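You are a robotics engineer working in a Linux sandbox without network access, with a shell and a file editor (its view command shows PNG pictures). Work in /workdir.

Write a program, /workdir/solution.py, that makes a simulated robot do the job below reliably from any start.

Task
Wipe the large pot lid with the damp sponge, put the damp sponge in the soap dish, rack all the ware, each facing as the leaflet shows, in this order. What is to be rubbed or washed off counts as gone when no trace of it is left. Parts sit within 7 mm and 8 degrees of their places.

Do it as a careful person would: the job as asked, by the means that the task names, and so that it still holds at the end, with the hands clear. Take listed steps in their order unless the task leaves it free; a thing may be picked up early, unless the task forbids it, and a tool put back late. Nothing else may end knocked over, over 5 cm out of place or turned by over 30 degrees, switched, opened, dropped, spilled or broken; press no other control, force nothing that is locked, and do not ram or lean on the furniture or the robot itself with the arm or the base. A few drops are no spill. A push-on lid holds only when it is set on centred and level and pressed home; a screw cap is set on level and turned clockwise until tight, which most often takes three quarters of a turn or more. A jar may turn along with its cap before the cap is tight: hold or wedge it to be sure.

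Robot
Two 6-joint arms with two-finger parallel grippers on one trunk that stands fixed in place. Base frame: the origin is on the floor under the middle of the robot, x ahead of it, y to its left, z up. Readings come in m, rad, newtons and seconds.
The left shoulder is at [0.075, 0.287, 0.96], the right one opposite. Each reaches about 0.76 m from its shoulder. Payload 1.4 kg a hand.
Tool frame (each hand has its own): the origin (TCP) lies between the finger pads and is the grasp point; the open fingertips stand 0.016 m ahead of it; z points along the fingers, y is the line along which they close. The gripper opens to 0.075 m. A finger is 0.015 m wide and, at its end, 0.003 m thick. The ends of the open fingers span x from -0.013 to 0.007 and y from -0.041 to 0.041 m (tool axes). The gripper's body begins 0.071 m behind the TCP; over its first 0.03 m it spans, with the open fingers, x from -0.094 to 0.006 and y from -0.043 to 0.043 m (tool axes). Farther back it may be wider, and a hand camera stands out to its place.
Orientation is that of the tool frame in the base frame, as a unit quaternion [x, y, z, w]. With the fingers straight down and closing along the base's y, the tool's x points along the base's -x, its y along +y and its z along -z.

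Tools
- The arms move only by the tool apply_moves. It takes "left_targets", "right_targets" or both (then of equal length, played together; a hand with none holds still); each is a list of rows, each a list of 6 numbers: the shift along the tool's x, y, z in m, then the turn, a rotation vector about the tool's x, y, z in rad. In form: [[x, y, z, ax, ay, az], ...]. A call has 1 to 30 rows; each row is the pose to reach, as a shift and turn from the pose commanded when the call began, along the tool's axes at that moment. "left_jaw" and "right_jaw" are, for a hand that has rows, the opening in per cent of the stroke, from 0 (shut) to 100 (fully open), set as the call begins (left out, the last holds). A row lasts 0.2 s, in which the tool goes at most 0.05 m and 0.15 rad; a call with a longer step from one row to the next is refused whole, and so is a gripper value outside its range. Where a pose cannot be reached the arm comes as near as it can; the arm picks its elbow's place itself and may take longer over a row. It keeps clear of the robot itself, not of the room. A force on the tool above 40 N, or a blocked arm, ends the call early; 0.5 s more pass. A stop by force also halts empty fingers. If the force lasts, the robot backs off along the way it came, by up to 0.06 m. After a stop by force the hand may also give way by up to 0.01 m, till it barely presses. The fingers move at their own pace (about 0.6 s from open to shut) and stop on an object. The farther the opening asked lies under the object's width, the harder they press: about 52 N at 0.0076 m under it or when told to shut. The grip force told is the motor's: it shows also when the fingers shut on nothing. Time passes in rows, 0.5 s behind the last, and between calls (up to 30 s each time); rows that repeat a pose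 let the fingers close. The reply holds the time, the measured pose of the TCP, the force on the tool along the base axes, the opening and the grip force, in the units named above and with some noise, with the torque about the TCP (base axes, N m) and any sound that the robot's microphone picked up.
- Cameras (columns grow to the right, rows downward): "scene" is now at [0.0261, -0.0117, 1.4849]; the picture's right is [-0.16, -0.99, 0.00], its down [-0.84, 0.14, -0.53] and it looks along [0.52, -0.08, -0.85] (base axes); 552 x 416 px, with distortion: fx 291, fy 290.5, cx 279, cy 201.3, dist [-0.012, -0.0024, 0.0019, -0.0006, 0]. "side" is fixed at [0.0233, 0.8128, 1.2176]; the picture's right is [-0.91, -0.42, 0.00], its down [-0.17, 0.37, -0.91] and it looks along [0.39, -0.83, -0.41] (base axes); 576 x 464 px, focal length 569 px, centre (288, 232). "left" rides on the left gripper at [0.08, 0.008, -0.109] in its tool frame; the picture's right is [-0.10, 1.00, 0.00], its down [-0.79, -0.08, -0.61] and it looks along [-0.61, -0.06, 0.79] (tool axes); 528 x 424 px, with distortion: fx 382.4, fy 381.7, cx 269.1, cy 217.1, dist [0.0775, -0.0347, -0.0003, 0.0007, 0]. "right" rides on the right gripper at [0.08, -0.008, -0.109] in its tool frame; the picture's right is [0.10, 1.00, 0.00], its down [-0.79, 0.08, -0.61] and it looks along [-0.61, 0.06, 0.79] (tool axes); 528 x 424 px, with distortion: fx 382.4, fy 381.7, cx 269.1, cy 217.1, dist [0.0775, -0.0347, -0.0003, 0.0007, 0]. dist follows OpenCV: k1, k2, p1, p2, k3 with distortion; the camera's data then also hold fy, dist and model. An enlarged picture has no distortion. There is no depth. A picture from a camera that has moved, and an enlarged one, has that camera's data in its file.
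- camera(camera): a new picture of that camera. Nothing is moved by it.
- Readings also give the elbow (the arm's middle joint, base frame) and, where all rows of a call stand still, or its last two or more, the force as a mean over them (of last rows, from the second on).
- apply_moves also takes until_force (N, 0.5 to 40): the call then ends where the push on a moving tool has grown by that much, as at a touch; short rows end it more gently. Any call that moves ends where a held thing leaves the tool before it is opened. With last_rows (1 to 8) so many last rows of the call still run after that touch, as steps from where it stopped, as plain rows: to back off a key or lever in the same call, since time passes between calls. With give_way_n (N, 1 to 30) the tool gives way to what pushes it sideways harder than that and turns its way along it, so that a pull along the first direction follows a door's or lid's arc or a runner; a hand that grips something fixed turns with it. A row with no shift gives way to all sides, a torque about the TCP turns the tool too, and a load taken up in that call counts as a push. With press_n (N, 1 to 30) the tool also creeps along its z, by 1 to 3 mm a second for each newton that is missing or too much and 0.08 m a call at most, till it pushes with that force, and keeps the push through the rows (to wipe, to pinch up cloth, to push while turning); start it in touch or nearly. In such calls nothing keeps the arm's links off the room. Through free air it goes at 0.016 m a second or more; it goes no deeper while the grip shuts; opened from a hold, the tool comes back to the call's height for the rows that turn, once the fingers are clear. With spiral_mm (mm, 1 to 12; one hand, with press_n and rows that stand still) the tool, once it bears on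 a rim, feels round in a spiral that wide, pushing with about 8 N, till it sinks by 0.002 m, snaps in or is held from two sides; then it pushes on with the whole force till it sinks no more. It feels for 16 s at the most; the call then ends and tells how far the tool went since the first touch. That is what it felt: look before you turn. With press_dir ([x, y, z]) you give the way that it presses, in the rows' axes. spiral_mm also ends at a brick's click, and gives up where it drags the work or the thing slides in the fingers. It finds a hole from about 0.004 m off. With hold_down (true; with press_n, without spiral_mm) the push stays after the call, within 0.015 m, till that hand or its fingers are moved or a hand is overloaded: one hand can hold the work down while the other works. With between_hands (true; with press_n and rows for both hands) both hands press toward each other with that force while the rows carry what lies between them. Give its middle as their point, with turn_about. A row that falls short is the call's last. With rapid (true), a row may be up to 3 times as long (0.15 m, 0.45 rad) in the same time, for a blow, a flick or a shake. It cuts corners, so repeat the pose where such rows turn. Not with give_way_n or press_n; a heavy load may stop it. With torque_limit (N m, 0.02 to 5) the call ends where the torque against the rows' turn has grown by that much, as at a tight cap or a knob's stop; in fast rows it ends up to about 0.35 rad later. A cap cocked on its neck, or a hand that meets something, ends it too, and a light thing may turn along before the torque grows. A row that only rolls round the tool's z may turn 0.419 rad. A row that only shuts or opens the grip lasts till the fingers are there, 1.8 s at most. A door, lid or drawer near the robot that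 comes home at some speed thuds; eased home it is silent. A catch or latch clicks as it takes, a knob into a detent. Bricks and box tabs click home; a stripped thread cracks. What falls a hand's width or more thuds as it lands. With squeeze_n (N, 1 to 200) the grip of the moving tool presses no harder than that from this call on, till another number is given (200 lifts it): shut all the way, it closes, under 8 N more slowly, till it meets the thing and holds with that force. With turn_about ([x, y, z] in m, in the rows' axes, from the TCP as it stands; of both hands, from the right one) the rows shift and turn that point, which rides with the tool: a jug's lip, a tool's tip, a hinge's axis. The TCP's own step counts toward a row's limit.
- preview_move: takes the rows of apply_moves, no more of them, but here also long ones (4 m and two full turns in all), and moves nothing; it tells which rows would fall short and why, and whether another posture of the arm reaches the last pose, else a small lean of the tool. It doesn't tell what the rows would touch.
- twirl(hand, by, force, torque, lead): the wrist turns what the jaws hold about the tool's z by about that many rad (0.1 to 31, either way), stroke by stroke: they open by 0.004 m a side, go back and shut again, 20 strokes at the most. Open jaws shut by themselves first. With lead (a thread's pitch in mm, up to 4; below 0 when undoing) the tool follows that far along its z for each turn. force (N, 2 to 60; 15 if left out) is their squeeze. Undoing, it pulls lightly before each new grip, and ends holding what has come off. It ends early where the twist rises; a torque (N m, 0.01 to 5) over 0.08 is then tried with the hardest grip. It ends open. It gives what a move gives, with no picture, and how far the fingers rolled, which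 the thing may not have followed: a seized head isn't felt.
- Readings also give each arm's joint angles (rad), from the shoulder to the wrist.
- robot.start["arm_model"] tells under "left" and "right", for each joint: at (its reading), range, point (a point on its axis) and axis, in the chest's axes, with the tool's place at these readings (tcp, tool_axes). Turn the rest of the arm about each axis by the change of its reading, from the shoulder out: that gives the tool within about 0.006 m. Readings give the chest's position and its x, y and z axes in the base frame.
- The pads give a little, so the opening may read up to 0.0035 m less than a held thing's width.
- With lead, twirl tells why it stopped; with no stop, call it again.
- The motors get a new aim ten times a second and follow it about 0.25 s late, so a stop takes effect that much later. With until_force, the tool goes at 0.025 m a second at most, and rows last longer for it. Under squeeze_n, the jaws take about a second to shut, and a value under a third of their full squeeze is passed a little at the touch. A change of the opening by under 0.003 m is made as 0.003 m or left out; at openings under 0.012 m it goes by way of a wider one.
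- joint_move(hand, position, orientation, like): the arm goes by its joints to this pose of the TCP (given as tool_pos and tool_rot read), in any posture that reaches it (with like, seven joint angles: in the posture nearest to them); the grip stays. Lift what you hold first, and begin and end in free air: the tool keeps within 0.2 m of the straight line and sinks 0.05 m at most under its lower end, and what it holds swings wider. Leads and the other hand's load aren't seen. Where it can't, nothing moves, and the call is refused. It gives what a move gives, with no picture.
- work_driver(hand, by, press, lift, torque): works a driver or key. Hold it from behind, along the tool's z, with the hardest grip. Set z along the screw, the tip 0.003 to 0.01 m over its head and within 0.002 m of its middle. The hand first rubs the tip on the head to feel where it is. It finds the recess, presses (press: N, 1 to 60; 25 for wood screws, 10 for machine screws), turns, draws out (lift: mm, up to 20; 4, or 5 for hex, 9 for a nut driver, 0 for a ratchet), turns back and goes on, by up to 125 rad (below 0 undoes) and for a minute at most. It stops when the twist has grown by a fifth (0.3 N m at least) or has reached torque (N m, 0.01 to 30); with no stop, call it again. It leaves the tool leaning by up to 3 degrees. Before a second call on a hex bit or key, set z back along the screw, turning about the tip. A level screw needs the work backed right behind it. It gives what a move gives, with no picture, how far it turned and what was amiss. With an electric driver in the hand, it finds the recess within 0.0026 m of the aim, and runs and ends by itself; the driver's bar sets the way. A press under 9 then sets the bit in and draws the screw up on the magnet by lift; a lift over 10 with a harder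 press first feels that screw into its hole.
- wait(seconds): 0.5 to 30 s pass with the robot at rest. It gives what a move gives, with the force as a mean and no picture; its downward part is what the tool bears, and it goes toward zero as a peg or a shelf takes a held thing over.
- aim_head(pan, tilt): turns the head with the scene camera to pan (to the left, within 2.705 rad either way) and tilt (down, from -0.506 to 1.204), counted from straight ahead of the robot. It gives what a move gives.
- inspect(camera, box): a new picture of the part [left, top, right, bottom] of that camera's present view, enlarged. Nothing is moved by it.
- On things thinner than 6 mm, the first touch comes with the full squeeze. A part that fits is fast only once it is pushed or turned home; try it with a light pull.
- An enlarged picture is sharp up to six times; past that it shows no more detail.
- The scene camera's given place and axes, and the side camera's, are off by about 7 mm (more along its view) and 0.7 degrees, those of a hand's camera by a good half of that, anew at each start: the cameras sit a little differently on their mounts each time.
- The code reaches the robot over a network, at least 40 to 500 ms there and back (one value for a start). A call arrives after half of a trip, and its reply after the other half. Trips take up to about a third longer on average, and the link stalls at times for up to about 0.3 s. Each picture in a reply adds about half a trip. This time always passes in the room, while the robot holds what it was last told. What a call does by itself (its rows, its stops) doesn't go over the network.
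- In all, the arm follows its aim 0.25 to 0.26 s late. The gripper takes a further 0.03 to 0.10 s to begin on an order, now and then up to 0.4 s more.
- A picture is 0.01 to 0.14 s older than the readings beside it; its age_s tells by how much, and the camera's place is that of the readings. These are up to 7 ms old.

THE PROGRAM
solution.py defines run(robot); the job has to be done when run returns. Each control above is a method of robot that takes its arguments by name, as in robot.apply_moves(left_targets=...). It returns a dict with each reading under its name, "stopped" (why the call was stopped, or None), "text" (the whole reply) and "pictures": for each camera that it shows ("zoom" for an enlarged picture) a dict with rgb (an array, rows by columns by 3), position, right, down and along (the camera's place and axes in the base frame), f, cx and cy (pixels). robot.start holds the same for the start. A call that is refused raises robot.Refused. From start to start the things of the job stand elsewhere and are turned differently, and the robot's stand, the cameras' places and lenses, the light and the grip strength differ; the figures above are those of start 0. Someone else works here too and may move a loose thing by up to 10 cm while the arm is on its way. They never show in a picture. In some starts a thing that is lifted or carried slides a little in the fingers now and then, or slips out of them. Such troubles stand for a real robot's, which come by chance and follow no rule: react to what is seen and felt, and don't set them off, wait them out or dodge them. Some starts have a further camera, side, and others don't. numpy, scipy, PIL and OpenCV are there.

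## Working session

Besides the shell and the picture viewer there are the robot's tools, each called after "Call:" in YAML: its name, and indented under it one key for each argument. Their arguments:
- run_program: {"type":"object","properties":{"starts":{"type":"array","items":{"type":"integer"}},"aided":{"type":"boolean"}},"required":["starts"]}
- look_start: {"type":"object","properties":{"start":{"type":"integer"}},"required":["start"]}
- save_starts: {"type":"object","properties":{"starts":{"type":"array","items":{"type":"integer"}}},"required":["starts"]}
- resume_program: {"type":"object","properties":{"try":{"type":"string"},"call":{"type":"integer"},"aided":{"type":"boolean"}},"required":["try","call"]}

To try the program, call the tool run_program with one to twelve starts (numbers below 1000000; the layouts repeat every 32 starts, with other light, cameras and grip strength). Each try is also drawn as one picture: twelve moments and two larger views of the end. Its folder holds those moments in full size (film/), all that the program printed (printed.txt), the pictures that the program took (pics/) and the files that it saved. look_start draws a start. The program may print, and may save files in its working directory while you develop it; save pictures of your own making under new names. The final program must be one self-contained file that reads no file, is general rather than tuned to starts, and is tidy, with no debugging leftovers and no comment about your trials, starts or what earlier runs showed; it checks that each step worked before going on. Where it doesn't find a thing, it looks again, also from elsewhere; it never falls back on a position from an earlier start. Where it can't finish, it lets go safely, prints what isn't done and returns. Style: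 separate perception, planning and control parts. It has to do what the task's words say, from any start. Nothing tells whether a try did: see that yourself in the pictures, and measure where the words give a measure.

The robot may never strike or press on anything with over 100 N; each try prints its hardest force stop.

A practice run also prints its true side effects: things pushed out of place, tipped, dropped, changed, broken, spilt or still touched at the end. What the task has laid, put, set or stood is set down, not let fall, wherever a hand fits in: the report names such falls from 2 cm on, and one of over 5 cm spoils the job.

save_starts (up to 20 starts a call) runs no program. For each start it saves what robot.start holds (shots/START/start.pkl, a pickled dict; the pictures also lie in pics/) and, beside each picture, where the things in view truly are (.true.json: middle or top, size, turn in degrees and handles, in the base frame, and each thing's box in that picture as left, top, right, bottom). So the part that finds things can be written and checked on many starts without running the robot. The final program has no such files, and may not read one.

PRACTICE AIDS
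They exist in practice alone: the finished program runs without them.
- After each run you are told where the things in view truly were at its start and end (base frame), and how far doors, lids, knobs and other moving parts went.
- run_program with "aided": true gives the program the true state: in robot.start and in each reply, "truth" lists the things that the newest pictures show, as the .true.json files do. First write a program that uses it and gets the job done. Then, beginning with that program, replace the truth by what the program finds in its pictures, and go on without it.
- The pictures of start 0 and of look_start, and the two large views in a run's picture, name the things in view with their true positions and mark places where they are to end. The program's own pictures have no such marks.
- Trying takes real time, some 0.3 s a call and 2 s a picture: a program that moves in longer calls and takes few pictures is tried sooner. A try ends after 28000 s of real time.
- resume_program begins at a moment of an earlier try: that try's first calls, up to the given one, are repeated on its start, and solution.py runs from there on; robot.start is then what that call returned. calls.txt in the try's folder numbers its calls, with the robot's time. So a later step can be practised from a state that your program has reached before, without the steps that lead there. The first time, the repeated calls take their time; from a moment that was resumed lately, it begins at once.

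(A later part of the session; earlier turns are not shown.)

```bash
cd /workdir && cat src/65_strategy.py
```

```text
# ======================================================================================
# Planning: which hand moves what, and in which order
# ======================================================================================

GOOD = 1.7  # the merit from which a plan is taken without looking further


class Site:
    """What is where on the table, and how the arms stand to it."""

    def __init__(self, base, calibrations):
        self.base, self.calibrations = base, calibrations
        self.drainer, self.middle, self.front = None, None, None  # its pose, its first place, the x of the table's edge
        self.things, self.seats, self.stain_seen, self.mishaps = [], [], False, []

    def loose(self, kind):
        return [thing for thing in self.things if thing.kind is kind and thing.seat is None]

    def the(self, kind):
        if not self.loose(kind):
            raise Trouble(f"the {kind.name} is not in sight")
        return self.loose(kind)[0]

    def sponge_is_in_dish(self):
        return any(lies_in(sponge, dish) and not sponge.astray for sponge in self.loose(SPONGE) for dish in self.loose(DISH))

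    def open_seats(self):
        return [seat for seat in self.seats if all(thing.seat is not seat for thing in self.things)]

    def racked_parts(self):
        return [part for thing in self.things if thing.seat for part in thing.parts]

    def move_drainer(self, at):
        moved, self.drainer = at @ inverse(self.drainer), at
        for seat in self.seats:
            seat.at, seat.rest = moved @ seat.at, moved @ seat.rest
        for thing in self.things:
            thing.at = thing.seat.rest if thing.seat else thing.at

    def obstacles(self, but=(), more=()):
        """The solids on the table, without some things and with others that are not there yet.

        What stands behind the drainer is left alone, and cups that could topple get a wide berth.
        """
        things = [thing for thing in self.things + list(more) if thing not in but]
        berths = [drum(thing.kind.radius + 0.002, 0.03, thing.kind.height + 0.005).moved(thing.at)
                  for thing in things if thing.kind in (TUMBLER, CADDY) and not thing.seat]
        return ([block((self.middle[0] + 0.17, 1.3), (-0.9, self.middle[1] + 0.2), (0.0, 0.3))] + [solid.moved(self.drainer) for solid in DRAINER_SOLIDS]
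                + berths + [solid for thing in things for solid in thing.solids])

    def planner(self, hand, but=(), more=()):
        if self.drainer is None:
            solids = [block((0.1, 1.2), (-1.0, 1.0), (-0.1, 0.1))]
        else:
            solids = [block((self.front - 0.02, 1.3), (-1.0, 1.0), (-0.1, -SKIM))] + self.obstacles(but, more)
        return Planner(self.calibrations[hand], robot_solids(self.base) + solids, self.mishaps)

    def free_spots(self, thing, step, but=(), more=()):
        """Poses on the table where a thing would stand clear, the nearest to it first."""
        (x, y, _), radius = self.middle, thing.kind.radius
        spots = corners(np.arange(self.front + 0.75 * radius, x + 0.1, step), y + np.arange(-0.52, 0.53, step), (0.0,))
        rings = np.vstack([circle(radius, 0.006, 24), circle(radius / 2, 0.006, 8)])
        spots = spots[clearance(spots[:, None] + rings, self.obstacles((thing, *but), more)) > 0.013]
        return pose(None, spots[np.argsort(norm(spots - thing.at[:3, 3]))])


@dataclass
class Move:
    """A hand, its grasp on a thing, how the thing then hangs in it (both in the thing's frame), and where it goes."""
    merit: float
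    hand: str
    thing: Thing
    grasp: np.ndarray
    hold: np.ndarray
    seat: Seat = None


def both(first, second):
    """The merit of two steps, mostly that of the worse."""
    return 0.6 * np.minimum(first, second) + 0.2 * (first + second)


def best_of(moves):
    return max((move for move in moves if move and move.merit > -np.inf), key=lambda move: move.merit, default=None)


def seat_on_table(kind, at):
    return Seat(kind, at, at[2, 3], kind.round)


def prospects(site, thing, places, seat, more=()):
    """For each pose at which a thing might lie, the best move that takes it from there to a seat, or None."""
    handling, spins, found = HANDLING[thing.kind], spins_of(thing.kind), [None] * len(places)
    if len(places) and toppled(places[0]):
        handling, spins = RIGHTING[thing.kind], spins[np.abs((places[0] @ spins)[:, 2, 1]) < 0.2]
    for hand in HANDS:
        planner = site.planner(hand, (thing,), more)
        for grasp, hold, cost in zip(handling.grasps, handling.holds, handling.costs):
            turns = spins[(planner.ease(places[:, None] @ spins @ grasp) > 0).any(0)]
            seating = ways_to_seat(planner, seat, turns @ hold)[0] if len(turns) else np.zeros(0)
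            turns, seating = turns[seating > -np.inf], seating[seating > -np.inf]
            if len(turns):
                scores = both(merits(planner, ways_to_take(places[:, None] @ turns @ grasp), handling.jaw), seating) - cost
                found = [best_of([old, Move(row.max(), hand, thing, turns[row.argmax()] @ grasp, turns[row.argmax()] @ hold, seat)])
                         for old, row in zip(found, scores)]
    return found


def direct_move(site, thing, seat):
    return prospects(site, thing, thing.at[None], seat)[0]


def plan_moves(site, things, seat):
    """The moves that bring one of these things to a seat: one, or two by way of a free spot; none if there is no way."""
    direct = best_of(direct_move(site, thing, seat) for thing in things)
    plans = [[direct]] if direct else []
    for thing in things:
        if plans and worth(plans[-1]) > GOOD:
            break
        places = site.free_spots(thing, 0.04)
        if not thing.kind.round:
            places = (places[:, None] @ spin(Z, degrees(0, 135, 45))).reshape(-1, 4, 4)
        if toppled(thing.at):
            places = (places[:60:4, None] @ on_side(thing.kind, degrees(0, 330, 30))).reshape(-1, 4, 4)
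        ahead = [(move, at) for move, at in zip(prospects(site, thing, places, seat), places) if move]
        for second, at in sorted(ahead, key=lambda found: -found[0].merit)[:16:2]:
            first = direct_move(site, thing, seat_on_table(thing.kind, at))
            if first:
                plans = sorted(plans + [[first, second]], key=worth)
                if first.merit > min(second.merit, 2.0):
                    break
    return max(plans, key=worth, default=[])


def worth(moves):
    return min(move.merit for move in moves) - 0.4 * (len(moves) - 1)


def righting_moves(site, stray):
    """The moves that stand a thing that has gone astray on a free spot; a toppled cup may first have to be laid otherwise."""
    seats, direct = [seat_on_table(stray.kind, spot) for spot in site.free_spots(stray, 0.07)[:24]], None
    for seat in seats:
        direct = best_of([direct, direct_move(site, stray, seat)])
        if direct and direct.merit > GOOD:
            return [direct]
    plans = [moves for seat in seats[:12:3] if toppled(stray.at) and (moves := plan_moves(site, [stray], seat))]
    return max(plans + [[direct]] * bool(direct), key=worth, default=[])


def access(site, seat, more=()):
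    """How well any hand can get at a seat, from -2 (not at all) up to GOOD."""
    handling, best = HANDLING[seat.kind], -2.0
    for hand in HANDS:
        planner = site.planner(hand, more=more)
        for k in np.argsort(handling.costs):
            best = max(best, ways_to_seat(planner, seat, handling.holds[k:k + 1])[0][0] - handling.costs[k])
            if best > GOOD:
                return GOOD
    return best


def next_moves(site, things):
    """The moves that bring one of these things to the first seat that can be filled well, and without barring the way to another.

    What has gone astray is first stood on the table.
    """
    plans, seats = [], [seat for seat in site.open_seats() if any(thing.kind is seat.kind for thing in things)]
    for thing in things:
        if moves := thing.astray and righting_moves(site, thing):
            plans.append((worth(moves), moves))
            if worth(moves) > 1.0:
                return moves
    for seat in seats:
        if moves := plan_moves(site, [thing for thing in things if thing.kind is seat.kind and not thing.astray], seat):
            filled = [Thing(seat.kind, seat.rest, seat)]
            harms = [access(site, other) - after for other in seats if other is not seat
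                     for after in [access(site, other, filled)] if after < GOOD]
            if worth(moves) > GOOD and max(harms, default=0.0) < 0.25:
                return moves
            plans.append((worth(moves) - 3 * max(harms, default=0.0), moves))
    return max(plans, key=lambda plan: plan[0], default=(0.0, []))[1]


# ----- drawing the drainer nearer

@dataclass
class Pull:
    """The fingers hook the drainer's front wire at `y` and draw it till its middle has slid by `slide`; it turns as it goes."""
    y: float
    slide: float

    @property
    def effect(self):
        return shift(-self.slide, 0.0, 0.0) @ spin(Z, self.slide * self.y / 0.026)


def plan_pull(site):
    """The pull, if any, that brings all seats well within reach; the drainer's middle stays within 38 mm of its place."""
    floor = corners(np.linspace(-TRAY_X, TRAY_X, 20), np.linspace(-TRAY_Y, TRAY_Y, 32), (0.006,))
    others, most = [solid for thing in site.things for solid in thing.solids], 0.038 - norm(site.drainer[:3, 3] - site.middle)

    def merit(pull):
        trial = copy(site)
        trial.drainer, trial.things = site.drainer @ pull.effect, []
        if pull.slide and clearance(carried(trial.drainer, floor), others) < 0.008:
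            return -np.inf
        filled = [Thing(seat.kind, seat.rest, seat) for seat in seats_in(trial.drainer)]
        return sum(access(trial, thing.seat, filled[:min(k, len(SLOTS))]) - GOOD for k, thing in enumerate(filled)) - 6 * pull.slide

    as_it_is = merit(Pull(0.0, 0.0))
    pulls = [Pull(y, slide) for y in (0.065, SLOT_Y) for slide in np.arange(most, 0.005, -0.007) if as_it_is < -0.3]
    best, pull = max(((merit(pull), pull) for pull in pulls), key=lambda found: found[0], default=(as_it_is, None))
    return pull if best > as_it_is + 0.2 else None


def way_to_pull(site, pull):
    """The hand for a pull and its poses: above, behind the wire, drawn back, and above again."""
    leans, wire = np.repeat(degrees(0, 30, 6), 2), shift(SLOTS[-1][1], pull.y, WIRE_Z)
    hooked = wire @ tool_pose((0.01, 0.0, 0.0), 0.0, leans, np.resize([np.pi / 2, -np.pi / 2], len(leans)))
    drawn = gap(pull.effect @ wire, wire)[0] - 0.008
    ways = site.drainer @ shift([0.0, 0.0, drawn, drawn], 0.0, 0.0) @ hooked[:, None] @ shift(0.0, 0.0, [-0.06, 0.002, 0.002, -0.06])
    scores = np.array([merits(site.planner(hand), ways[:, [0, 3]], 0.0) + 3 * np.minimum(site.planner(hand).ease(ways).min(-1), 0.2)
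                       for hand in HANDS]) - 2 * leans
    side, best = np.unravel_index(scores.argmax(), scores.shape)
    if scores.max() < 0.5:
        raise Trouble("no hand gets at the drainer to draw it nearer")
    return HANDS[side], ways[best]


# ----- wiping

WIPE_ARC, WIPE_SWING, WIPE_SLOPE = np.radians(20), np.radians(23), np.radians(14)


@dataclass
class WipePlan:
    """Where the lid is to lie, with x toward the wiping hand; how that holds the sponge, and the other the knob."""
    merit: float
    wiper: str
    holder: str
    at: np.ndarray
    hold: np.ndarray
    knob_grasp: np.ndarray

    def stroke(self, angles, height):
        return shift(0.0, 0.0, height) @ self.at @ sponge_on_dome(angles, WIPE_SLOPE) @ self.hold

    def aside(self, distance):
        """Where the wiping hand waits."""
        return self.stroke(0.0, 0.06) @ shift(0.0, 0.0, -distance)

    def on_knob(self, angles):
        return self.at @ spin(Z, angles) @ self.knob_grasp


def wipe_plan(site, wiper, holder, hold, places, costs):
    """The best plan to wipe the lid at one of these poses with this hold on the sponge, or None."""
    moved = site.loose(LARGE_LID) + site.loose(SPONGE)
    wiping, holding = site.planner(wiper, moved), site.planner(holder, moved)
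    grasps, swings = spin(Z, degrees(150, 210, 15)) @ BY_KNOB.grasps[1], np.array([-WIPE_SWING, 0.0, WIPE_SWING])
    local = WipePlan(0.0, wiper, holder, np.eye(4), hold, grasps[:, None])
    strokes = np.concatenate([local.stroke(np.array([-WIPE_ARC, 0.0, WIPE_ARC]), 0.0), [local.aside(0.04)]])
    ways = places[:, None, None] @ np.concatenate([ways_to_take(grasps)[:, :-2], local.on_knob(swings)], 1)
    near = (wiping.ease(places[:, None] @ strokes).min(-1) > 0) & (holding.ease(ways).min(-1).max(-1) > 0)
    held = merits(holding, ways[near], BY_KNOB.jaw) - [0.3, 0.1, 0.0, 0.1, 0.3]
    scores = both(merits(wiping, places[near, None] @ strokes, 0.04), held.max(-1, initial=-np.inf)) - costs[near]
    for k in np.argsort(-scores)[:np.isfinite(scores).sum()]:
        plan = WipePlan(scores[k], wiper, holder, places[near][k], hold, grasps[held[k].argmax()])
        other = [solid for q in holding.calibration.joints(plan.on_knob(swings))[0] for solid in arm_solids(holding.calibration, q, 0.046)]
        if Planner(wiping.calibration, other).room(plan.at @ strokes, hand_points(0.04)).min() > 0.018:
            return plan
    return None


def covers(at, sponge):
    """Whether the large lid, laid at this pose, would come too near the sponge."""
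    return clearance(carried(at, np.vstack([circle(r, 0.006) for r in (0.04, LARGE_LID.radius)])), sponge.solids) < 0.01


def plan_wipe(site):
    """Where and how to wipe; it costs merit if the lid has to be moved for it, or the sponge."""
    lid, sponge = site.the(LARGE_LID), site.the(SPONGE)
    spots = np.concatenate([[shift(*lid.at[:2, 3], 0.0)], site.free_spots(lid, 0.02, (sponge,))])
    costs, headings = 0.3 * (np.arange(len(spots)) > 0) + 0.6 * covers(spots, sponge), spin(Z, degrees(0, 345, 15))
    places, costs = (spots[:, None] @ headings).reshape(-1, 4, 4), np.repeat(costs, len(headings))
    holds = HANDLING[SPONGE].grasps[[5, 6, 4]]
    plan = best_of(wipe_plan(site, wiper, holder, hold, places, costs + 0.4 * k)
                   for wiper, holder in (HANDS, HANDS[::-1]) for k, hold in enumerate(holds))
    if plan is None:
        raise Trouble("there is no room for both hands at the lid")
    return plan


def move_aside(site, sponge, plan):
    """A move that takes the sponge out of the lid's way, to where it can be taken again."""
    lid, moves = Thing(LARGE_LID, plan.at), []
    for spot in site.free_spots(sponge, 0.03, more=(lid,))[:24]:
        for at in spot @ spin(Z, degrees(0, 135, 45)):
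            onward = prospects(site, sponge, at[None], seat_on_dome(lid, heading(plan.at)), (lid,))[0]
            move = onward and direct_move(site, sponge, seat_on_table(SPONGE, at))
            if move:
                moves.append(replace(move, merit=both(move.merit, onward.merit)))
        if moves and best_of(moves).merit > 2.0:
            break
    return best_of(moves)


def grip_for_wiping(site, sponge, plan):
    """The move by which the wiping hand takes the sponge, where it lies, in its hold for wiping; or None."""
    grasps = spins_of(SPONGE) @ plan.hold
    scores = merits(site.planner(plan.wiper, (sponge,)), ways_to_take(sponge.at @ grasps), STROKE)
    return best_of(Move(score, plan.wiper, sponge, grasp, grasp) for score, grasp in zip(scores, grasps))
```

```bash
cd /workdir && cat src/70_control.py src/80_workplace.py
```

```text
# ======================================================================================
# Control: one arm
# ======================================================================================

class Arm:
    """One arm's readings and moves.  Poses are true poses of the tool in the world."""

    FRICTION = np.array([0.0005, 0.004, 0.0, 0.01, 0.007, 0.008])  # how far each joint trails its command

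    def __init__(self, robot, hand, base):
        self.robot, self.hand = robot, hand
        self.note(robot.start)
        mount = inverse(forward(hand, self.q)) @ View(robot.start["pictures"][hand]).told
        self.calibration = Calibration(hand, base, mount)
        self.aim, self.command, self.lead, self.trim = self.q, self.q, np.zeros(6), np.zeros(6)
        self.jaw, self.adrift = STROKE, False
        self.held, self.in_hand = None, None  # a thing, and its pose in the tool frame

    def note(self, reply):
        self.q = np.array(reply[f"{self.hand}_joint angles"])[JOINTS]
        self.opening, self.force = reply[f"{self.hand}_opening"], np.array(reply[f"{self.hand}_wrist_force"])
        self.stopped, self.fell_short = reply.get("stopped"), "out of reach" in reply.get("text", "")

    @property
    def at(self):
        return self.calibration.tool(self.q)

    @property
    def miss(self):
        return norm(gap(forward(self.hand, self.aim), forward(self.hand, self.q))[:3])

    def play(self, qs, jaw=None, **options):
        """Run through joint readings, a row for each, with the joints' friction made up for."""
        self.jaw = self.jaw if jaw is None else float(np.clip(jaw, 0.0, STROKE))
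        commands = [self.command]
        for q in qs:
            self.lead = np.clip(self.lead + 3 * (q - self.aim), -self.FRICTION, self.FRICTION)
            self.aim = q
            commands.append(q + self.lead + self.trim)
        for first in range(0, len(qs), 30):
            tools = forward(self.hand, commands[first:first + 31])
            relative = inverse(tools[0]) @ tools[1:]
            rows = np.c_[relative[:, :3, 3], rotvec(relative[:, :3, :3])].tolist()
            self.note(self.robot.apply_moves(**{f"{self.hand}_targets": rows, f"{self.hand}_jaw": 100 * self.jaw / STROKE}, **options))
            self.command, self.adrift = commands[first + len(rows)], self.adrift or self.fell_short
            if self.stopped:
                way = np.vstack([np.linspace(a, b, 30) for a, b in zip(commands[first:first + 30], commands[first + 1:])])
                self.command = way[norm(forward(self.hand, way)[:, :3, 3] - forward(self.hand, self.q)[:3, 3]).argmin()]
                self.aim, self.adrift = self.command - self.lead - self.trim, True
                return False
        return True

    def anchor(self):
        """After a stop the commanded pose is known only roughly; in free air, set it afresh."""
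        if self.adrift:
            T = forward(self.hand, self.q)
            try:
                self.note(self.robot.joint_move(hand=self.hand, position=T[:3, 3].tolist(), like=np.insert(self.q, 2, 0.0).tolist(),
                                                orientation=Rotation.from_matrix(T[:3, :3]).as_quat().tolist()))
            except self.robot.Refused:
                return
            self.aim = self.command = backward(self.hand, T)[0]
            self.lead, self.trim, self.adrift = np.zeros(6), np.zeros(6), False

    def settle(self, tolerance=0.001, tries=4):
        """Correct the command until the tool is at its aim."""
        for _ in range(tries):
            miss = gap(forward(self.hand, self.aim), forward(self.hand, self.q))
            if norm(miss[:3]) < tolerance and norm(miss[3:]) < 10 * tolerance:
                return
            short = np.clip(self.aim - self.q, -0.05, 0.05)
            self.trim = self.trim + 0.7 * short
            self.lead = np.clip(self.lead + [0.0, 0.5, 0.0, 1.0, 1.0, 1.0] * short, -self.FRICTION, self.FRICTION)
            self.play([self.aim])

    def follow(self, poses, speed=0.06, jaw=None, **options):
        """Move on straight lines through poses, at about this speed (m/s); tells whether it got there."""
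        last, qs = self.calibration.tool(self.aim), []
        for T in poses:
            step = gap(T, last)
            count = int(np.ceil(max(norm(step[:3]), 0.2 * norm(step[3:]), 1e-4) / (0.2 * speed)))
            qs += list(self.calibration.joints(between(last, T, count))[0])
            last = T
        return self.play(subdivided(self.hand, [self.aim] + qs, 0.035, 0.11), jaw, **options)

    def feel(self, T, force=8.0):
        """Move to a pose unless something is in the way; gives the distance that is left."""
        left = norm(gap(T, self.at)[:3])
        for _ in range(3):
            before, arrived = left, self.follow([T], 0.025, until_force=force)
            left = norm(gap(T, self.at)[:3])
            if arrived or left < 0.005 or left > before - 0.004:
                break
        return left

    def drag(self, T):
        """Pull something along until the tool is at a pose; the aim runs ahead as far as the soft arm trails it."""
        along = gap(T, self.at)[:3] / norm(gap(T, self.at)[:3])
        for ahead in np.arange(0.0, 0.04, 0.004):
            if gap(T, self.at)[:3] @ along < 0.002 or not self.follow([pose(None, ahead * along) @ T], 0.025, until_force=20.0):
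                return

    def travel(self, way, jaw=None):
        """Go along a planned way, slowly at both ends."""
        qs = subdivided(self.hand, np.vstack([self.aim, way[1:]]), 0.033, 0.11)
        ends = np.vstack([self.aim, qs])
        rows = np.vstack([(ends[0] + ends[1]) / 2, qs[:-1], (ends[-2] + ends[-1]) / 2, qs[-1], qs[-1]])
        if not self.play(rows, jaw) or self.miss > 0.035:
            raise Trouble(f"the {self.hand} arm was stopped on its way")

    def grip(self, opening, squeeze=None):
        self.play([self.aim], opening, **({} if squeeze is None else {"squeeze_n": squeeze}))

    def look(self):
        """A picture from the hand's camera, with the hand masked out."""
        view = View(self.robot.camera(camera=self.hand)["pictures"][self.hand])
        view.hide(hand_parts(self.opening), self.calibration.mount(), 4 if self.calibration.mount_fit else 12)
        view.at = self.at @ self.calibration.mount()
        return view


# ======================================================================================
# Control: moving among the things, and keeping track of them
# ======================================================================================

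TABLE_HEIGHT = 0.742
PARKED = {"left": tool_pose((0.2, 0.55, 0.24), 1.0), "right": tool_pose((0.17, -0.58, 0.24), -1.1)}


class Workplace:
    """Keeps the site up to date and brings the arms to poses in it."""

    def __init__(self, robot):
        base = shift(0.0, 0.0, -TABLE_HEIGHT)
        self.robot, self.scene, self.lost = robot, None, []
        self.orderly = None  # the last view from above in which nothing was missing or astray
        self.arms = {hand: Arm(robot, hand, base) for hand in HANDS}
        self.site = Site(base, {hand: arm.calibration for hand, arm in self.arms.items()})

    # ----- moves

    def planner(self, hand):
        """A planner that also knows the other arm as it stands, and what that holds."""
        other = self.arms[HANDS[1 - HANDS.index(hand)]]
        planner = self.site.planner(hand, [arm.held for arm in self.arms.values()],
                                    [Thing(other.held.kind, other.at @ other.in_hand)] if other.held else [])
        planner.solids += arm_solids(other.calibration, other.q, other.opening)
        return planner

    def go(self, hand, T, jaw=None):
        """Travel to a tool pose, clear of everything."""
        arm, planner = self.arms[hand], self.planner(hand)
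        body = hand_points(arm.opening if arm.held else max(arm.opening, jaw or 0.0))
        if arm.held:
            body = np.vstack([body] + [carried(arm.in_hand, solid.hull()) for solid in arm.held.kind.solids])
        arm.anchor()
        if planner.ease(T) < -0.1 or planner.room(T, body) < -0.004:
            raise Trouble(f"the {hand} hand cannot get there")
        arm.travel(planner.route(arm.aim, arm.calibration.joints(T)[0], body), jaw)

    def park(self, *hands):
        for hand in hands or sorted(HANDS, key=lambda hand: -self.arms[hand].at[2, 3]):
            if not self.arms[hand].held and norm(gap(self.arms[hand].at, PARKED[hand])[:3]) > 0.05:
                self.go(hand, PARKED[hand])

    # ----- the scene camera

    def enlarged(self, box):
        view = View(self.robot.inspect(camera="scene", box=box)["pictures"]["zoom"])
        view.at = self.scene.at @ inverse(self.scene.told) @ view.told
        return view

    def overhead(self, area):
        """A sharp view of an area, joined from enlarged pictures of the scene camera."""
        return overhead_view([self.enlarged(box) for box in zoom_boxes(self.scene, area, 4)], area)

    def around(self, point):
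        """An enlarged picture of the scene camera about a point, with the arms masked out."""
        view = self.enlarged(zoom_boxes(self.scene, point + circle(0.07), 4)[0])
        for arm in self.arms.values():
            view.hide([solid.hull() for solid in arm_solids(arm.calibration, arm.q, arm.opening)])
        return view

    def find_drainer(self):
        """Fix the world frame on the drainer."""
        self.scene = View(self.robot.camera(camera="scene")["pictures"]["scene"])
        site, found = self.site, locate_drainer(self.scene)
        if found is None:
            raise Trouble("the drainer is not in sight")
        level = shift(0.0, 0.0, -found[2, 3])
        self.scene.at = level @ self.scene.told
        view = self.overhead(carried(level @ found, corners((-0.16, 0.16), (-0.24, 0.24), (0.0, 0.07))))
        upright = shift(*found[:2, 3], 0.0) @ spin(Z, heading(found))
        fit = fit_pose([view], drainer_edges, inverse(level @ found) @ view.at, inverse(upright) @ view.at,
                       (0.02, 0.015), (6, 4, 3, 2, 2, 2), True)
        found = inverse(level) @ view.at @ inverse(fit.at)
        site.drainer, site.base = shift(*found[:2, 3], 0.0) @ spin(Z, heading(found)), shift(0.0, 0.0, -found[2, 3])
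        self.scene.at = site.drainer @ inverse(found) @ self.scene.told
        site.middle, site.front, site.seats = site.drainer[:3, 3], table_front(self.scene, site.drainer), seats_in(site.drainer)
        for arm in self.arms.values():
            arm.calibration.base = site.base

    def search(self, view):
        """Add the missing things that a picture shows.

        The large lid's x is turned to its stain.  In the dish the sponge lies higher, and its foot is lost in shade.
        """
        site, view = self.site, view.without(self.site.racked_parts(), 1)
        for thing in find_things(view, site.drainer, site.things):
            site.things.append(thing)
            if thing.kind is LARGE_LID:
                stain = find_stain(view, thing)
                thing.at, site.stain_seen = thing.at @ spin(Z, stain or 0.0), stain is not None
        if site.sponge_is_in_dish():
            place = site.the(SPONGE).at[:3, 3]
            place[:] = *view.on_level(view.project(place)[0], DISH.height / 2)[:2], DISH_FLOOR

    def look_around(self):
        """Search the table from above with the hands' cameras until nothing is missing."""
        for hand in HANDS:
            for x, y in ((0.05, 0.42), (-0.2, 0.45), (-0.24, 0.15)):
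                planner = self.planner(hand)
                tools = viewpoints(planner, [self.site.middle + [x, -SIDE[hand] * y, 0.0]], 0.045)
                if len(tools) and missing_from(self.site.things):
                    self.go(hand, loftiest(planner, tools), STROKE)
                    view = self.arms[hand].look()
                    self.search(view)
                    TRACE("survey", view, True)
            self.park(hand)

    def search_strays(self, view, expected):
        """Look, where the table has changed, for fallen things: those that are missing, or were found far from where they were expected."""
        site = self.site
        spots = site.middle + corners(np.arange(-0.38, 0.26, 0.025), np.arange(-0.66, 0.66, 0.025), (0.0,))
        moved = [thing for thing in site.things if not thing.seat and not any(
            old.kind is thing.kind and not old.astray and norm((old.at - thing.at) @ [0.0, 0.0, 0.1, 1.0]) < 0.012 for old in expected)]
        for kind, found in [(thing.kind, thing) for thing in moved] + [(kind, None) for kind in missing_from(site.things)]:
            others = [thing for thing in site.things if thing is not found]
            relief = Relief([carried(site.drainer, part) for part in DRAINER_WHITE + DRAINER_DARK]
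                            + [solid.hull() for thing in others for solid in thing.solids])
            bare = view.without([part for thing in others if thing.kind in (kind, *CUPS) for part in thing.parts], 3)
            score, at = find_stray(bare, self.orderly, kind, relief, spots)
            TRACE("stray", bare, kind, None, score, at, found)
            if score > (edge_scores([bare], thing_edges(kind), found.at)[0] + 0.05 if found else 0.45):
                site.things = others + [Thing(kind, at, astray=at[2, 2] < 0.997 or at[2, 3] > 0.004)]

    def survey(self, just_racked=None):
        """Find anew the drainer and all that is not in it, and see whether the thing just racked is in its seat."""
        self.park()
        site, expected = self.site, self.site.things
        view = self.overhead(site.middle + corners((-0.42, 0.26), (-0.7, 0.7), (0.0, 0.09)))
        site.move_drainer(sight_drainer_from_above(view.without(site.racked_parts()), site.drainer))
        doubtful = just_racked if just_racked and not is_seated(view, just_racked.seat) else None
        site.things = [thing for thing in site.things if thing.seat and thing is not doubtful]
        self.search(view)
        for seat in site.open_seats():
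            if seat.kind in missing_from(site.things) and self.orderly and is_seated(view, seat, 0.55):
                site.things.append(Thing(seat.kind, seat.rest, seat))
        if self.orderly:
            self.search_strays(view.without(site.racked_parts(), 1), expected)
        TRACE("survey", view, not doubtful)
        if not self.orderly or not missing_from([thing for thing in site.things if not thing.astray]):
            self.orderly = view
        if all(arm.calibration.mount_fit for arm in self.arms.values()):
            if missing_from(site.things) not in ([], self.lost):
                self.look_around()
            if doubtful and doubtful.kind in missing_from(site.things):
                site.things.append(replace(doubtful, askew=True))
            self.lost = missing_from(site.things)

    # ----- the hands' cameras

    def sight(self, hand, view, search):
        """Improve an arm's calibration by a picture that shows the drainer."""
        arm, expected = self.arms[hand], inverse(self.site.drainer) @ view.at
        fit = sight_drainer(view, expected, search and len(arm.calibration.sightings) < 2) or search and sight_drainer(view, expected, True)
        if fit:
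            arm.calibration.add(arm.q, fit, self.site.drainer)
        return fit

    def calibrate(self, hand):
        arm, views, visited = self.arms[hand], [], []
        while len(arm.calibration.sightings) < 7 or not arm.calibration.mount_fit:
            if len(views) > 16:
                raise Trouble(f"the {hand} camera does not make out the drainer")
            self.go(hand, looking_pose(self.planner(hand), self.site.drainer, visited), STROKE)
            visited.append(arm.q)
            views.append(arm.look())
            self.sight(hand, views[-1], True)
            if len(views) > 3 and not arm.calibration.mount_fit:
                arm.calibration.mount_fit = sight_fingers(views, arm.opening, arm.calibration.nominal_mount)
                arm.calibration.solve()
        self.park(hand)
```

```bash
cd /workdir && cat src/20_camera.py
```

```text
# ======================================================================================
# Perception: pictures and edge fitting
# ======================================================================================

def lens_matrix(focal, centre):
    return np.array([[focal[0], 0.0, centre[0]], [0.0, focal[1], centre[1]], [0.0, 0.0, 1.0]])


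class View:
    """An undistorted picture, with the pose of its camera (x right, y down, z ahead)."""

    def __init__(self, picture):
        self.focal = np.array([picture["f"], picture.get("fy", picture["f"])], float)
        self.centre = np.array([picture["cx"], picture["cy"]], float) - 0.5
        self.rgb = np.ascontiguousarray(picture["rgb"])
        self.height, self.width = self.rgb.shape[:2]
        seen = np.full((self.height, self.width), 255, np.uint8)
        if "dist" in picture:
            lens = lens_matrix(self.focal, self.centre)
            self.rgb, seen = (cv2.undistort(im, lens, np.array(picture["dist"], float)) for im in (self.rgb, seen))
        self.hidden = cv2.dilate((seen < 255).astype(np.uint8), np.ones((7, 7), np.uint8))
        axes = Rotation.from_matrix(np.array([picture["right"], picture["down"], picture["along"]]).T)
        self.told = pose(axes.as_matrix(), picture["position"])
        self.at = self.told
        self.smooth = cv2.GaussianBlur(self.rgb.astype(np.float32), (0, 0), 0.7)

    def seen_from(self, frame):
        """The same picture with its camera's pose given in another frame."""
        view = copy(self)
        view.at = inverse(frame) @ self.at
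        return view

    def project(self, points, at=None):
        """Pixels and depths of points, seen from the camera pose `at`."""
        at = self.at if at is None else at
        local = (np.asarray(points) - at[:3, 3]) @ at[:3, :3]
        return local[..., :2] / np.maximum(local[..., 2:], 1e-3) * self.focal + self.centre, local[..., 2]

    def on_level(self, pixels, z):
        """Where the rays of these pixels meet the level z."""
        flat = (np.asarray(pixels, float) - self.centre) / self.focal
        rays = np.concatenate([flat, np.ones_like(flat[..., :1])], -1) @ self.at[:3, :3].T
        return self.at[:3, 3] + rays * (z - self.at[2, 3]) / rays[..., 2:]

    def mask(self, parts, at=None):
        """The pixels that convex parts cover."""
        out = np.zeros((self.height, self.width), np.uint8)
        for part in parts:
            pixels, depth = self.project(part, at)
            if (depth > 0.02).sum() > 2:
                hull = cv2.convexHull(np.clip(pixels[depth > 0.02], -2e4, 2e4).astype(np.float32))
                cv2.fillConvexPoly(out, np.round(hull * 16).astype(np.int32), 1, cv2.LINE_8, 4)
        return out

    def hide(self, parts, at=None, margin=4):
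        self.hidden |= cv2.dilate(self.mask(parts, at), np.ones((2 * margin + 1,) * 2, np.uint8))

    def without(self, parts, margin=4):
        """The same picture with these parts masked out."""
        view = copy(self)
        view.hidden = self.hidden.copy()
        vars(view).pop("grain", None)
        view.hide(parts, margin=margin)
        return view

    def shows(self, parts):
        """The share of these parts' corners that lie in the open picture."""
        pixels = self.project(np.vstack(parts))[0]
        return (self.inside(pixels) & ~self.looked_up(self.hidden, pixels)).mean()

    def inside(self, pixels, border=6):
        return ((pixels > border) & (pixels < [self.width - 1 - border, self.height - 1 - border])).all(-1)

    @staticmethod
    def sample(image, pixels):
        pixels = np.atleast_2d(pixels).astype(np.float32)
        grid = pixels if pixels.ndim == 3 else pixels[None]
        values = cv2.remap(image, grid[..., 0], grid[..., 1], cv2.INTER_LINEAR, borderMode=cv2.BORDER_REPLICATE)
        return values if pixels.ndim == 3 else values[0]

    @cached_property
    def grain(self):
        """The direction of the edge at each pixel, as (cos, sin) of twice its angle; short where it is faint."""
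        tone = np.log(self.smooth + 15)
        dx, dy = cv2.Sobel(tone, -1, 1, 0, scale=0.125), cv2.Sobel(tone, -1, 0, 1, scale=0.125)
        xx, xy, yy = (dx * dx).sum(2), (dx * dy).sum(2), (dy * dy).sum(2)
        grain = np.dstack([xx - yy, 2 * xy]) / (xx + yy + 0.02 ** 2)[..., None]
        return cv2.GaussianBlur(grain, (0, 0), 1.0) * (self.hidden == 0)[..., None]

    def looked_up(self, mask, pixels):
        index = np.clip(np.round(pixels).astype(int), 0, [self.width - 1, self.height - 1])
        return mask[index[..., 1], index[..., 0]] > 0


def zoom_boxes(view, points, zoom):
    """Boxes, each enlarged `zoom` times, that together cover the outline of these points."""
    size = np.array([view.width, view.height])
    span = (size / zoom).astype(int)
    pixels = np.clip(view.project(points)[0], 0, size)
    low, high = pixels.min(0), pixels.max(0)
    counts = np.ceil((high - low - 8) / (span - 8)).astype(int).clip(1)
    covered, boxes = view.mask([points]), []
    for cell in np.ndindex(*counts):
        middle = (low + high) / 2 + (cell - (counts - 1) / 2) * (span - 8)
        left, top = np.clip(middle - span / 2, 0, size - span).astype(int).tolist()
        box = [left, top, left + int(span[0]), top + int(span[1])]
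        if covered[box[1]:box[3], box[0]:box[2]].mean() > 0.03:
            boxes.append(box)
    return boxes


def overhead_view(views, points, grain=0.001):
    """Pictures from one place joined into one that looks straight down and shows these points."""
    place = views[0].at[:3, 3]
    focal = place[2] / grain
    flat = focal * (place[:2] - points[:, :2])[:, ::-1] / (place[2] - points[:, 2:])
    centre, size = -flat.min(0), np.ptp(flat, axis=0).astype(int)
    axes = np.array([-Y, -X, -Z])
    rgb, seen = np.zeros((size[1], size[0], 3), np.uint8), np.zeros((size[1], size[0]), np.uint8)
    for view in views:
        warp = lens_matrix((focal, focal), centre) @ axes @ view.at[:3, :3] @ np.linalg.inv(lens_matrix(view.focal, view.centre))
        here = cv2.warpPerspective(np.pad(np.ones_like(view.hidden)[2:-2, 2:-2], 2), warp, size.tolist(), flags=cv2.INTER_NEAREST) > 0
        rgb[here], seen[here] = cv2.warpPerspective(view.rgb, warp, size.tolist())[here], 1
    joined = View(dict(rgb=rgb, f=focal, cx=centre[0] + 0.5, cy=centre[1] + 0.5, position=place,
                       right=axes[0], down=axes[1], along=axes[2]))
    joined.hidden = cv2.dilate(1 - seen, np.ones((7, 7), np.uint8))
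    return joined


def along_loops(view, loops, at, step):
    """Points every few pixels along closed lines, and the normals of their pixels."""
    starts = np.vstack([np.zeros((0, 3))] + loops)
    ends = np.vstack([np.zeros((0, 3))] + [np.roll(loop, -1, axis=0) for loop in loops])
    along = view.project(ends, at)[0] - view.project(starts, at)[0]
    lengths = np.clip(norm(along), 1e-6, 900.0)
    way = np.arange(step / 2, lengths.sum(), step)
    edge = np.searchsorted(np.cumsum(lengths), way).clip(0, len(lengths) - 1)
    share = 1 - (np.cumsum(lengths)[edge] - way) / lengths[edge]
    points = starts[edge] + (ends - starts)[edge] * share[:, None]
    normals = along[edge, ::-1] * [1, -1] / np.maximum(norm(along[edge]), 1e-6)[:, None]
    pixels, depth = view.project(points, at)
    keep = view.inside(pixels) & (depth > 0.02)
    return points[keep], normals[keep]


def outline(view, parts, at, step=3.0):
    """Points on the joint outline of convex parts, and the outward normals of their pixels."""
    loops = []
    for part in parts:
        pixels, depth = view.project(part, at)
        if depth.min() > 0.02:
            loops.append(part[cv2.convexHull(pixels.astype(np.float32), returnPoints=False)[:, 0]])
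    points, normals = along_loops(view, loops, at, step)
    pixels, covered = view.project(points, at)[0], view.mask(parts, at)
    keep = ~view.looked_up(covered, pixels + 1.5 * normals) & ~view.looked_up(covered, pixels + 2.5 * normals)
    return points[keep], normals[keep]


def strongest_edges(view, image, pixels, normals, reach, least):
    """Offsets (pixels) along the normals to the nearest strong edge, and which were found.

    In a grey image only steps from bright to dark count; in a colour image any step does.
    """
    steps = np.arange(-reach - 1, reach + 1.01, 0.5)
    profiles = view.sample(image, pixels[:, None] + steps[:, None] * normals[:, None])
    slope = profiles[:, :-2] - profiles[:, 2:]
    slope, steps = norm(slope) if slope.ndim == 3 else slope, steps[1:-1]
    peak = np.zeros_like(slope)
    peak[:, 1:-1] = slope[:, 1:-1] * ((slope[:, 1:-1] >= slope[:, :-2]) & (slope[:, 1:-1] > slope[:, 2:]))
    k = np.clip((np.sqrt(np.maximum(peak, 0)) * np.exp(-0.5 * (steps / reach) ** 2)).argmax(1), 1, len(steps) - 2)
    rows = np.arange(len(k))
    a, b, c = slope[rows, k - 1], slope[rows, k], slope[rows, k + 1]
    return steps[k] + 0.5 * np.clip(0.5 * (a - c) / np.minimum(a - 2 * b + c, -1e-6), -1, 1), peak[rows, k] > least


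def normal_slopes(view, points, normals, at):
    """How fast each pixel moves along its normal as its point moves (pixels per m)."""
    local = (points - at[:3, 3]) @ at[:3, :3]
    flat = normals * view.focal
    return np.c_[flat, -(flat * local[:, :2]).sum(1) / local[:, 2]] / local[:, 2:] @ at[:3, :3].T


@dataclass
class Fit:
    """A fitted pose, its information matrix, and how many of the looked-for edge points agree."""
    at: np.ndarray
    information: np.ndarray
    share: float
    count: int


def edge_matches(view, edges, at, reach):
    """How many edge points a model has in a picture; of those that find an edge: the points, their normals and its pixels."""
    image, points, normals = edges(view, at)
    if not len(points):
        return 0, points, normals, normals
    pixels = view.project(points, at)[0]
    offsets, found = strongest_edges(view, image, pixels, normals, reach, 5.0)
    return len(points), points[found], normals[found], (pixels + offsets[:, None] * normals)[found]


def fit_pose(views, edges, start, expected, spread, reaches, of_camera=False):
    """The pose of a model at which its edges fall on those of pictures; or that of one camera to the model.

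    edges(view, at) gives the image to search, the model's edge points and their normals.
    spread tells how far the pose may well lie from `expected` (three shifts, three turns).
    A model may look half a pixel fatter or thinner than it is, so its size tells little about its distance.
    """
    prior, fitted = np.diag(np.repeat(spread, 6 // len(spread)) ** -2.0), start

    def camera(view):
        return fitted if of_camera else inverse(fitted) @ view.at

    def linearised(view, _, points, normals, aims):
        slopes = normal_slopes(view, points, normals, camera(view))
        rows = (np.c_[-slopes, np.cross(slopes, points - fitted[:3, 3])] if of_camera
                else np.c_[slopes @ fitted[:3, :3].T, np.cross(points, slopes) @ fitted[:3, :3].T])
        misses = ((aims - view.project(points, camera(view))[0]) * normals).sum(1)
        weights = 0.3 / (1 + (misses / (0.3 * reach)) ** 2)
        fatness = 0.0 if of_camera else weights @ rows / (weights.sum() + 0.5 ** -2)
        return rows, weights[:, None] * (rows - fatness), misses

    for reach in reaches:
        matches = [(view, *edge_matches(view, edges, camera(view), reach)) for view in views]
        sought = sum(match[1] for match in matches)
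        if sought < 20:
            return Fit(start, np.zeros((6, 6)), 0.0, 0)
        for _ in range(3):
            rows, weighted, misses = (np.concatenate(column) for column in zip(*(linearised(*match) for match in matches)))
            information = weighted.T @ rows
            fitted = nudged(fitted, np.linalg.solve(information + prior, weighted.T @ misses - prior @ gap(fitted, expected)))
    agree = int((np.abs(misses) < 0.5 * reaches[-1]).sum())
    return Fit(fitted, information, agree / sought, agree)


def drainer_edges(view, at):
    points, normals = outline(view, DRAINER_WHITE, at)
    outside = view.project(points, at)[0] + 2.5 * normals
    keep = view.looked_up(view.mask(DRAINER_DARK, at), outside) & ~view.looked_up(view.hidden, outside)
    return view.smooth.min(2), points[keep], normals[keep]


def drainer_guesses(view, at, reach, rolls, count):
    """Camera poses near `at` (drainer frame) from which the white parts best match the picture."""
    def band(image):
        return cv2.GaussianBlur(image, (0, 0), 1.2) - cv2.GaussianBlur(image, (0, 0), 7.0)

    image = band(np.log(view.smooth.min(2) + 20)) * (view.hidden == 0)
    image = cv2.copyMakeBorder(image, reach, reach, reach, reach, cv2.BORDER_CONSTANT, value=0)
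    guesses = []
    for roll in rolls:
        rolled = at @ spin(Z, roll)
        scores = cv2.matchTemplate(image, band(view.mask(DRAINER_WHITE, rolled).astype(np.float32)), cv2.TM_CCORR)
        rows, columns = np.nonzero(scores == cv2.dilate(scores, np.ones((9, 9))))
        for i in np.argsort(-scores[rows, columns])[:3]:
            turn = 0.9 * np.array([rows[i] - reach, reach - columns[i], 0.0]) / view.focal[0]
            guesses.append((scores[rows[i], columns[i]], rolled @ pose(matrix(turn))))
    return [at for _, at in sorted(guesses, key=lambda g: -g[0])[:count]]


def sight_drainer(view, expected, search):
    """The pose of a hand's camera in the drainer's frame, or None; `search` also tries far from `expected`."""
    def best_from(starts):
        fits = [fit_pose([view], drainer_edges, at, expected, (0.015, 0.06), (6, 4, 3, 2, 2), True) for at in starts]
        best = max(fits, key=lambda fit: fit.share)
        return best if best.share > 0.78 and best.count > 150 else None

    return best_from([expected] + (drainer_guesses(view, expected, 55, np.linspace(-0.1, 0.1, 7), 9) if search else []))


def sight_fingers(views, opening, expected):
    """The pose of a hand's camera in its tool frame, from the dark fingertips in several pictures."""
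    def edges(view, at):
        points, normals = outline(view, fingertip_parts(opening), at, 2.0)
        keep = points[:, 2] > -0.0155
        return 255 - view.smooth.max(2), points[keep], normals[keep]

    brightest = views[0].without([])
    brightest.smooth, brightest.hidden[:], brightest.at = np.max([view.smooth for view in views], axis=0), 0, expected
    steps = np.arange(-0.016, 0.016, 0.0006)
    shifts = corners(steps, steps, np.arange(-0.027, 0.027, 0.0015)) @ expected[:3, :3].T
    start = pose(None, -shifts[edge_scores([brightest], edges, np.eye(4), shifts).argmax()]) @ expected
    fit = fit_pose([brightest], edges, start, expected, (0.005, 0.008), (5, 3, 2, 2, 2), True)
    return fit if fit.share > 0.7 else None


def sight_drainer_from_above(view, expected):
    """The drainer's pose on the table, where it may have slid."""
    def fitted(at):
        return fit_pose([view], drainer_edges, at, at, (0.02, 0.02, 1e-5, 1e-5, 1e-5, 0.1), (6, 4, 3, 2, 2))

    fits = [fitted(expected)]
    if fits[0].share < 0.8:
        steps, guesses = np.arange(-0.1, 0.1, 0.0025), expected @ spin(Z, degrees(-16, 16, 1))
        scores = np.array([edge_scores([view], drainer_edges, at, corners(steps, steps, (0.0,))) for at in guesses])
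        fits += [fitted(pose(None, corners(steps, steps, (0.0,))[scores[k].argmax()]) @ guesses[k]) for k in np.argsort(-scores.max(1))[:4]]
    best = max(fits, key=lambda fit: fit.share)
    return best.at if best.share > 0.65 else expected


def locate_drainer(view):
    """The drainer's pose in the base frame from a whole scene picture, or None."""
    cell, level, half = 0.004, 0.775, 65
    xs, ys = np.arange(0.15, 1.1, cell), np.arange(-0.75, 0.75, cell)
    grid = np.stack(np.meshgrid(xs, ys, [level], indexing="ij"), -1)[:, :, 0]
    plan = view.sample(view.smooth, view.project(grid, view.told)[0])
    red, green, blue = plan.transpose(2, 0, 1)
    teal = (np.minimum(green, blue) - red > 0.2 * green + 4).astype(np.float32)
    dark = (plan.max(2) < 0.55 * np.percentile(red, 75)).astype(np.float32) * (1 - teal)
    u, v = np.meshgrid(*[np.arange(-half, half + 1) * cell] * 2, indexing="ij")
    matches = []
    for yaw in degrees(0, 356, 4):
        x, y = u * np.cos(yaw) + v * np.sin(yaw), v * np.cos(yaw) - u * np.sin(yaw)
        tray = (abs(x) < TRAY_X) & (abs(y) < TRAY_Y - 0.007)
        around = (abs(x) < TRAY_X + 0.02) & (abs(y) < TRAY_Y + 0.02) & ~tray
        seats = (abs(x) < 0.135) & (abs(y - SLOT_Y) < 0.07)
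        scores = (cv2.matchTemplate(dark, (tray * np.where(y < 0.04, 1.0, 0.2) - around).astype(np.float32), cv2.TM_CCORR)
                  + cv2.matchTemplate(teal, 4 * seats.astype(np.float32), cv2.TM_CCORR))
        i, j = np.unravel_index(scores.argmax(), scores.shape)
        matches.append((scores[i, j], shift(xs[i + half], ys[j + half], level - 0.03) @ spin(Z, yaw)))
    fits = []
    for _, guess in sorted(matches, key=lambda m: -m[0])[:4]:
        expected = inverse(guess) @ view.told
        fits += [fit_pose([view], drainer_edges, at, expected, (0.03, 0.02), (3, 3, 2, 2, 2), True)
                 for at in drainer_guesses(view, expected, 12, (-0.03, 0.0, 0.03), 2)]
    best = max(fits, key=lambda fit: fit.share)
    return view.told @ inverse(best.at) if best.share > 0.7 else None
```

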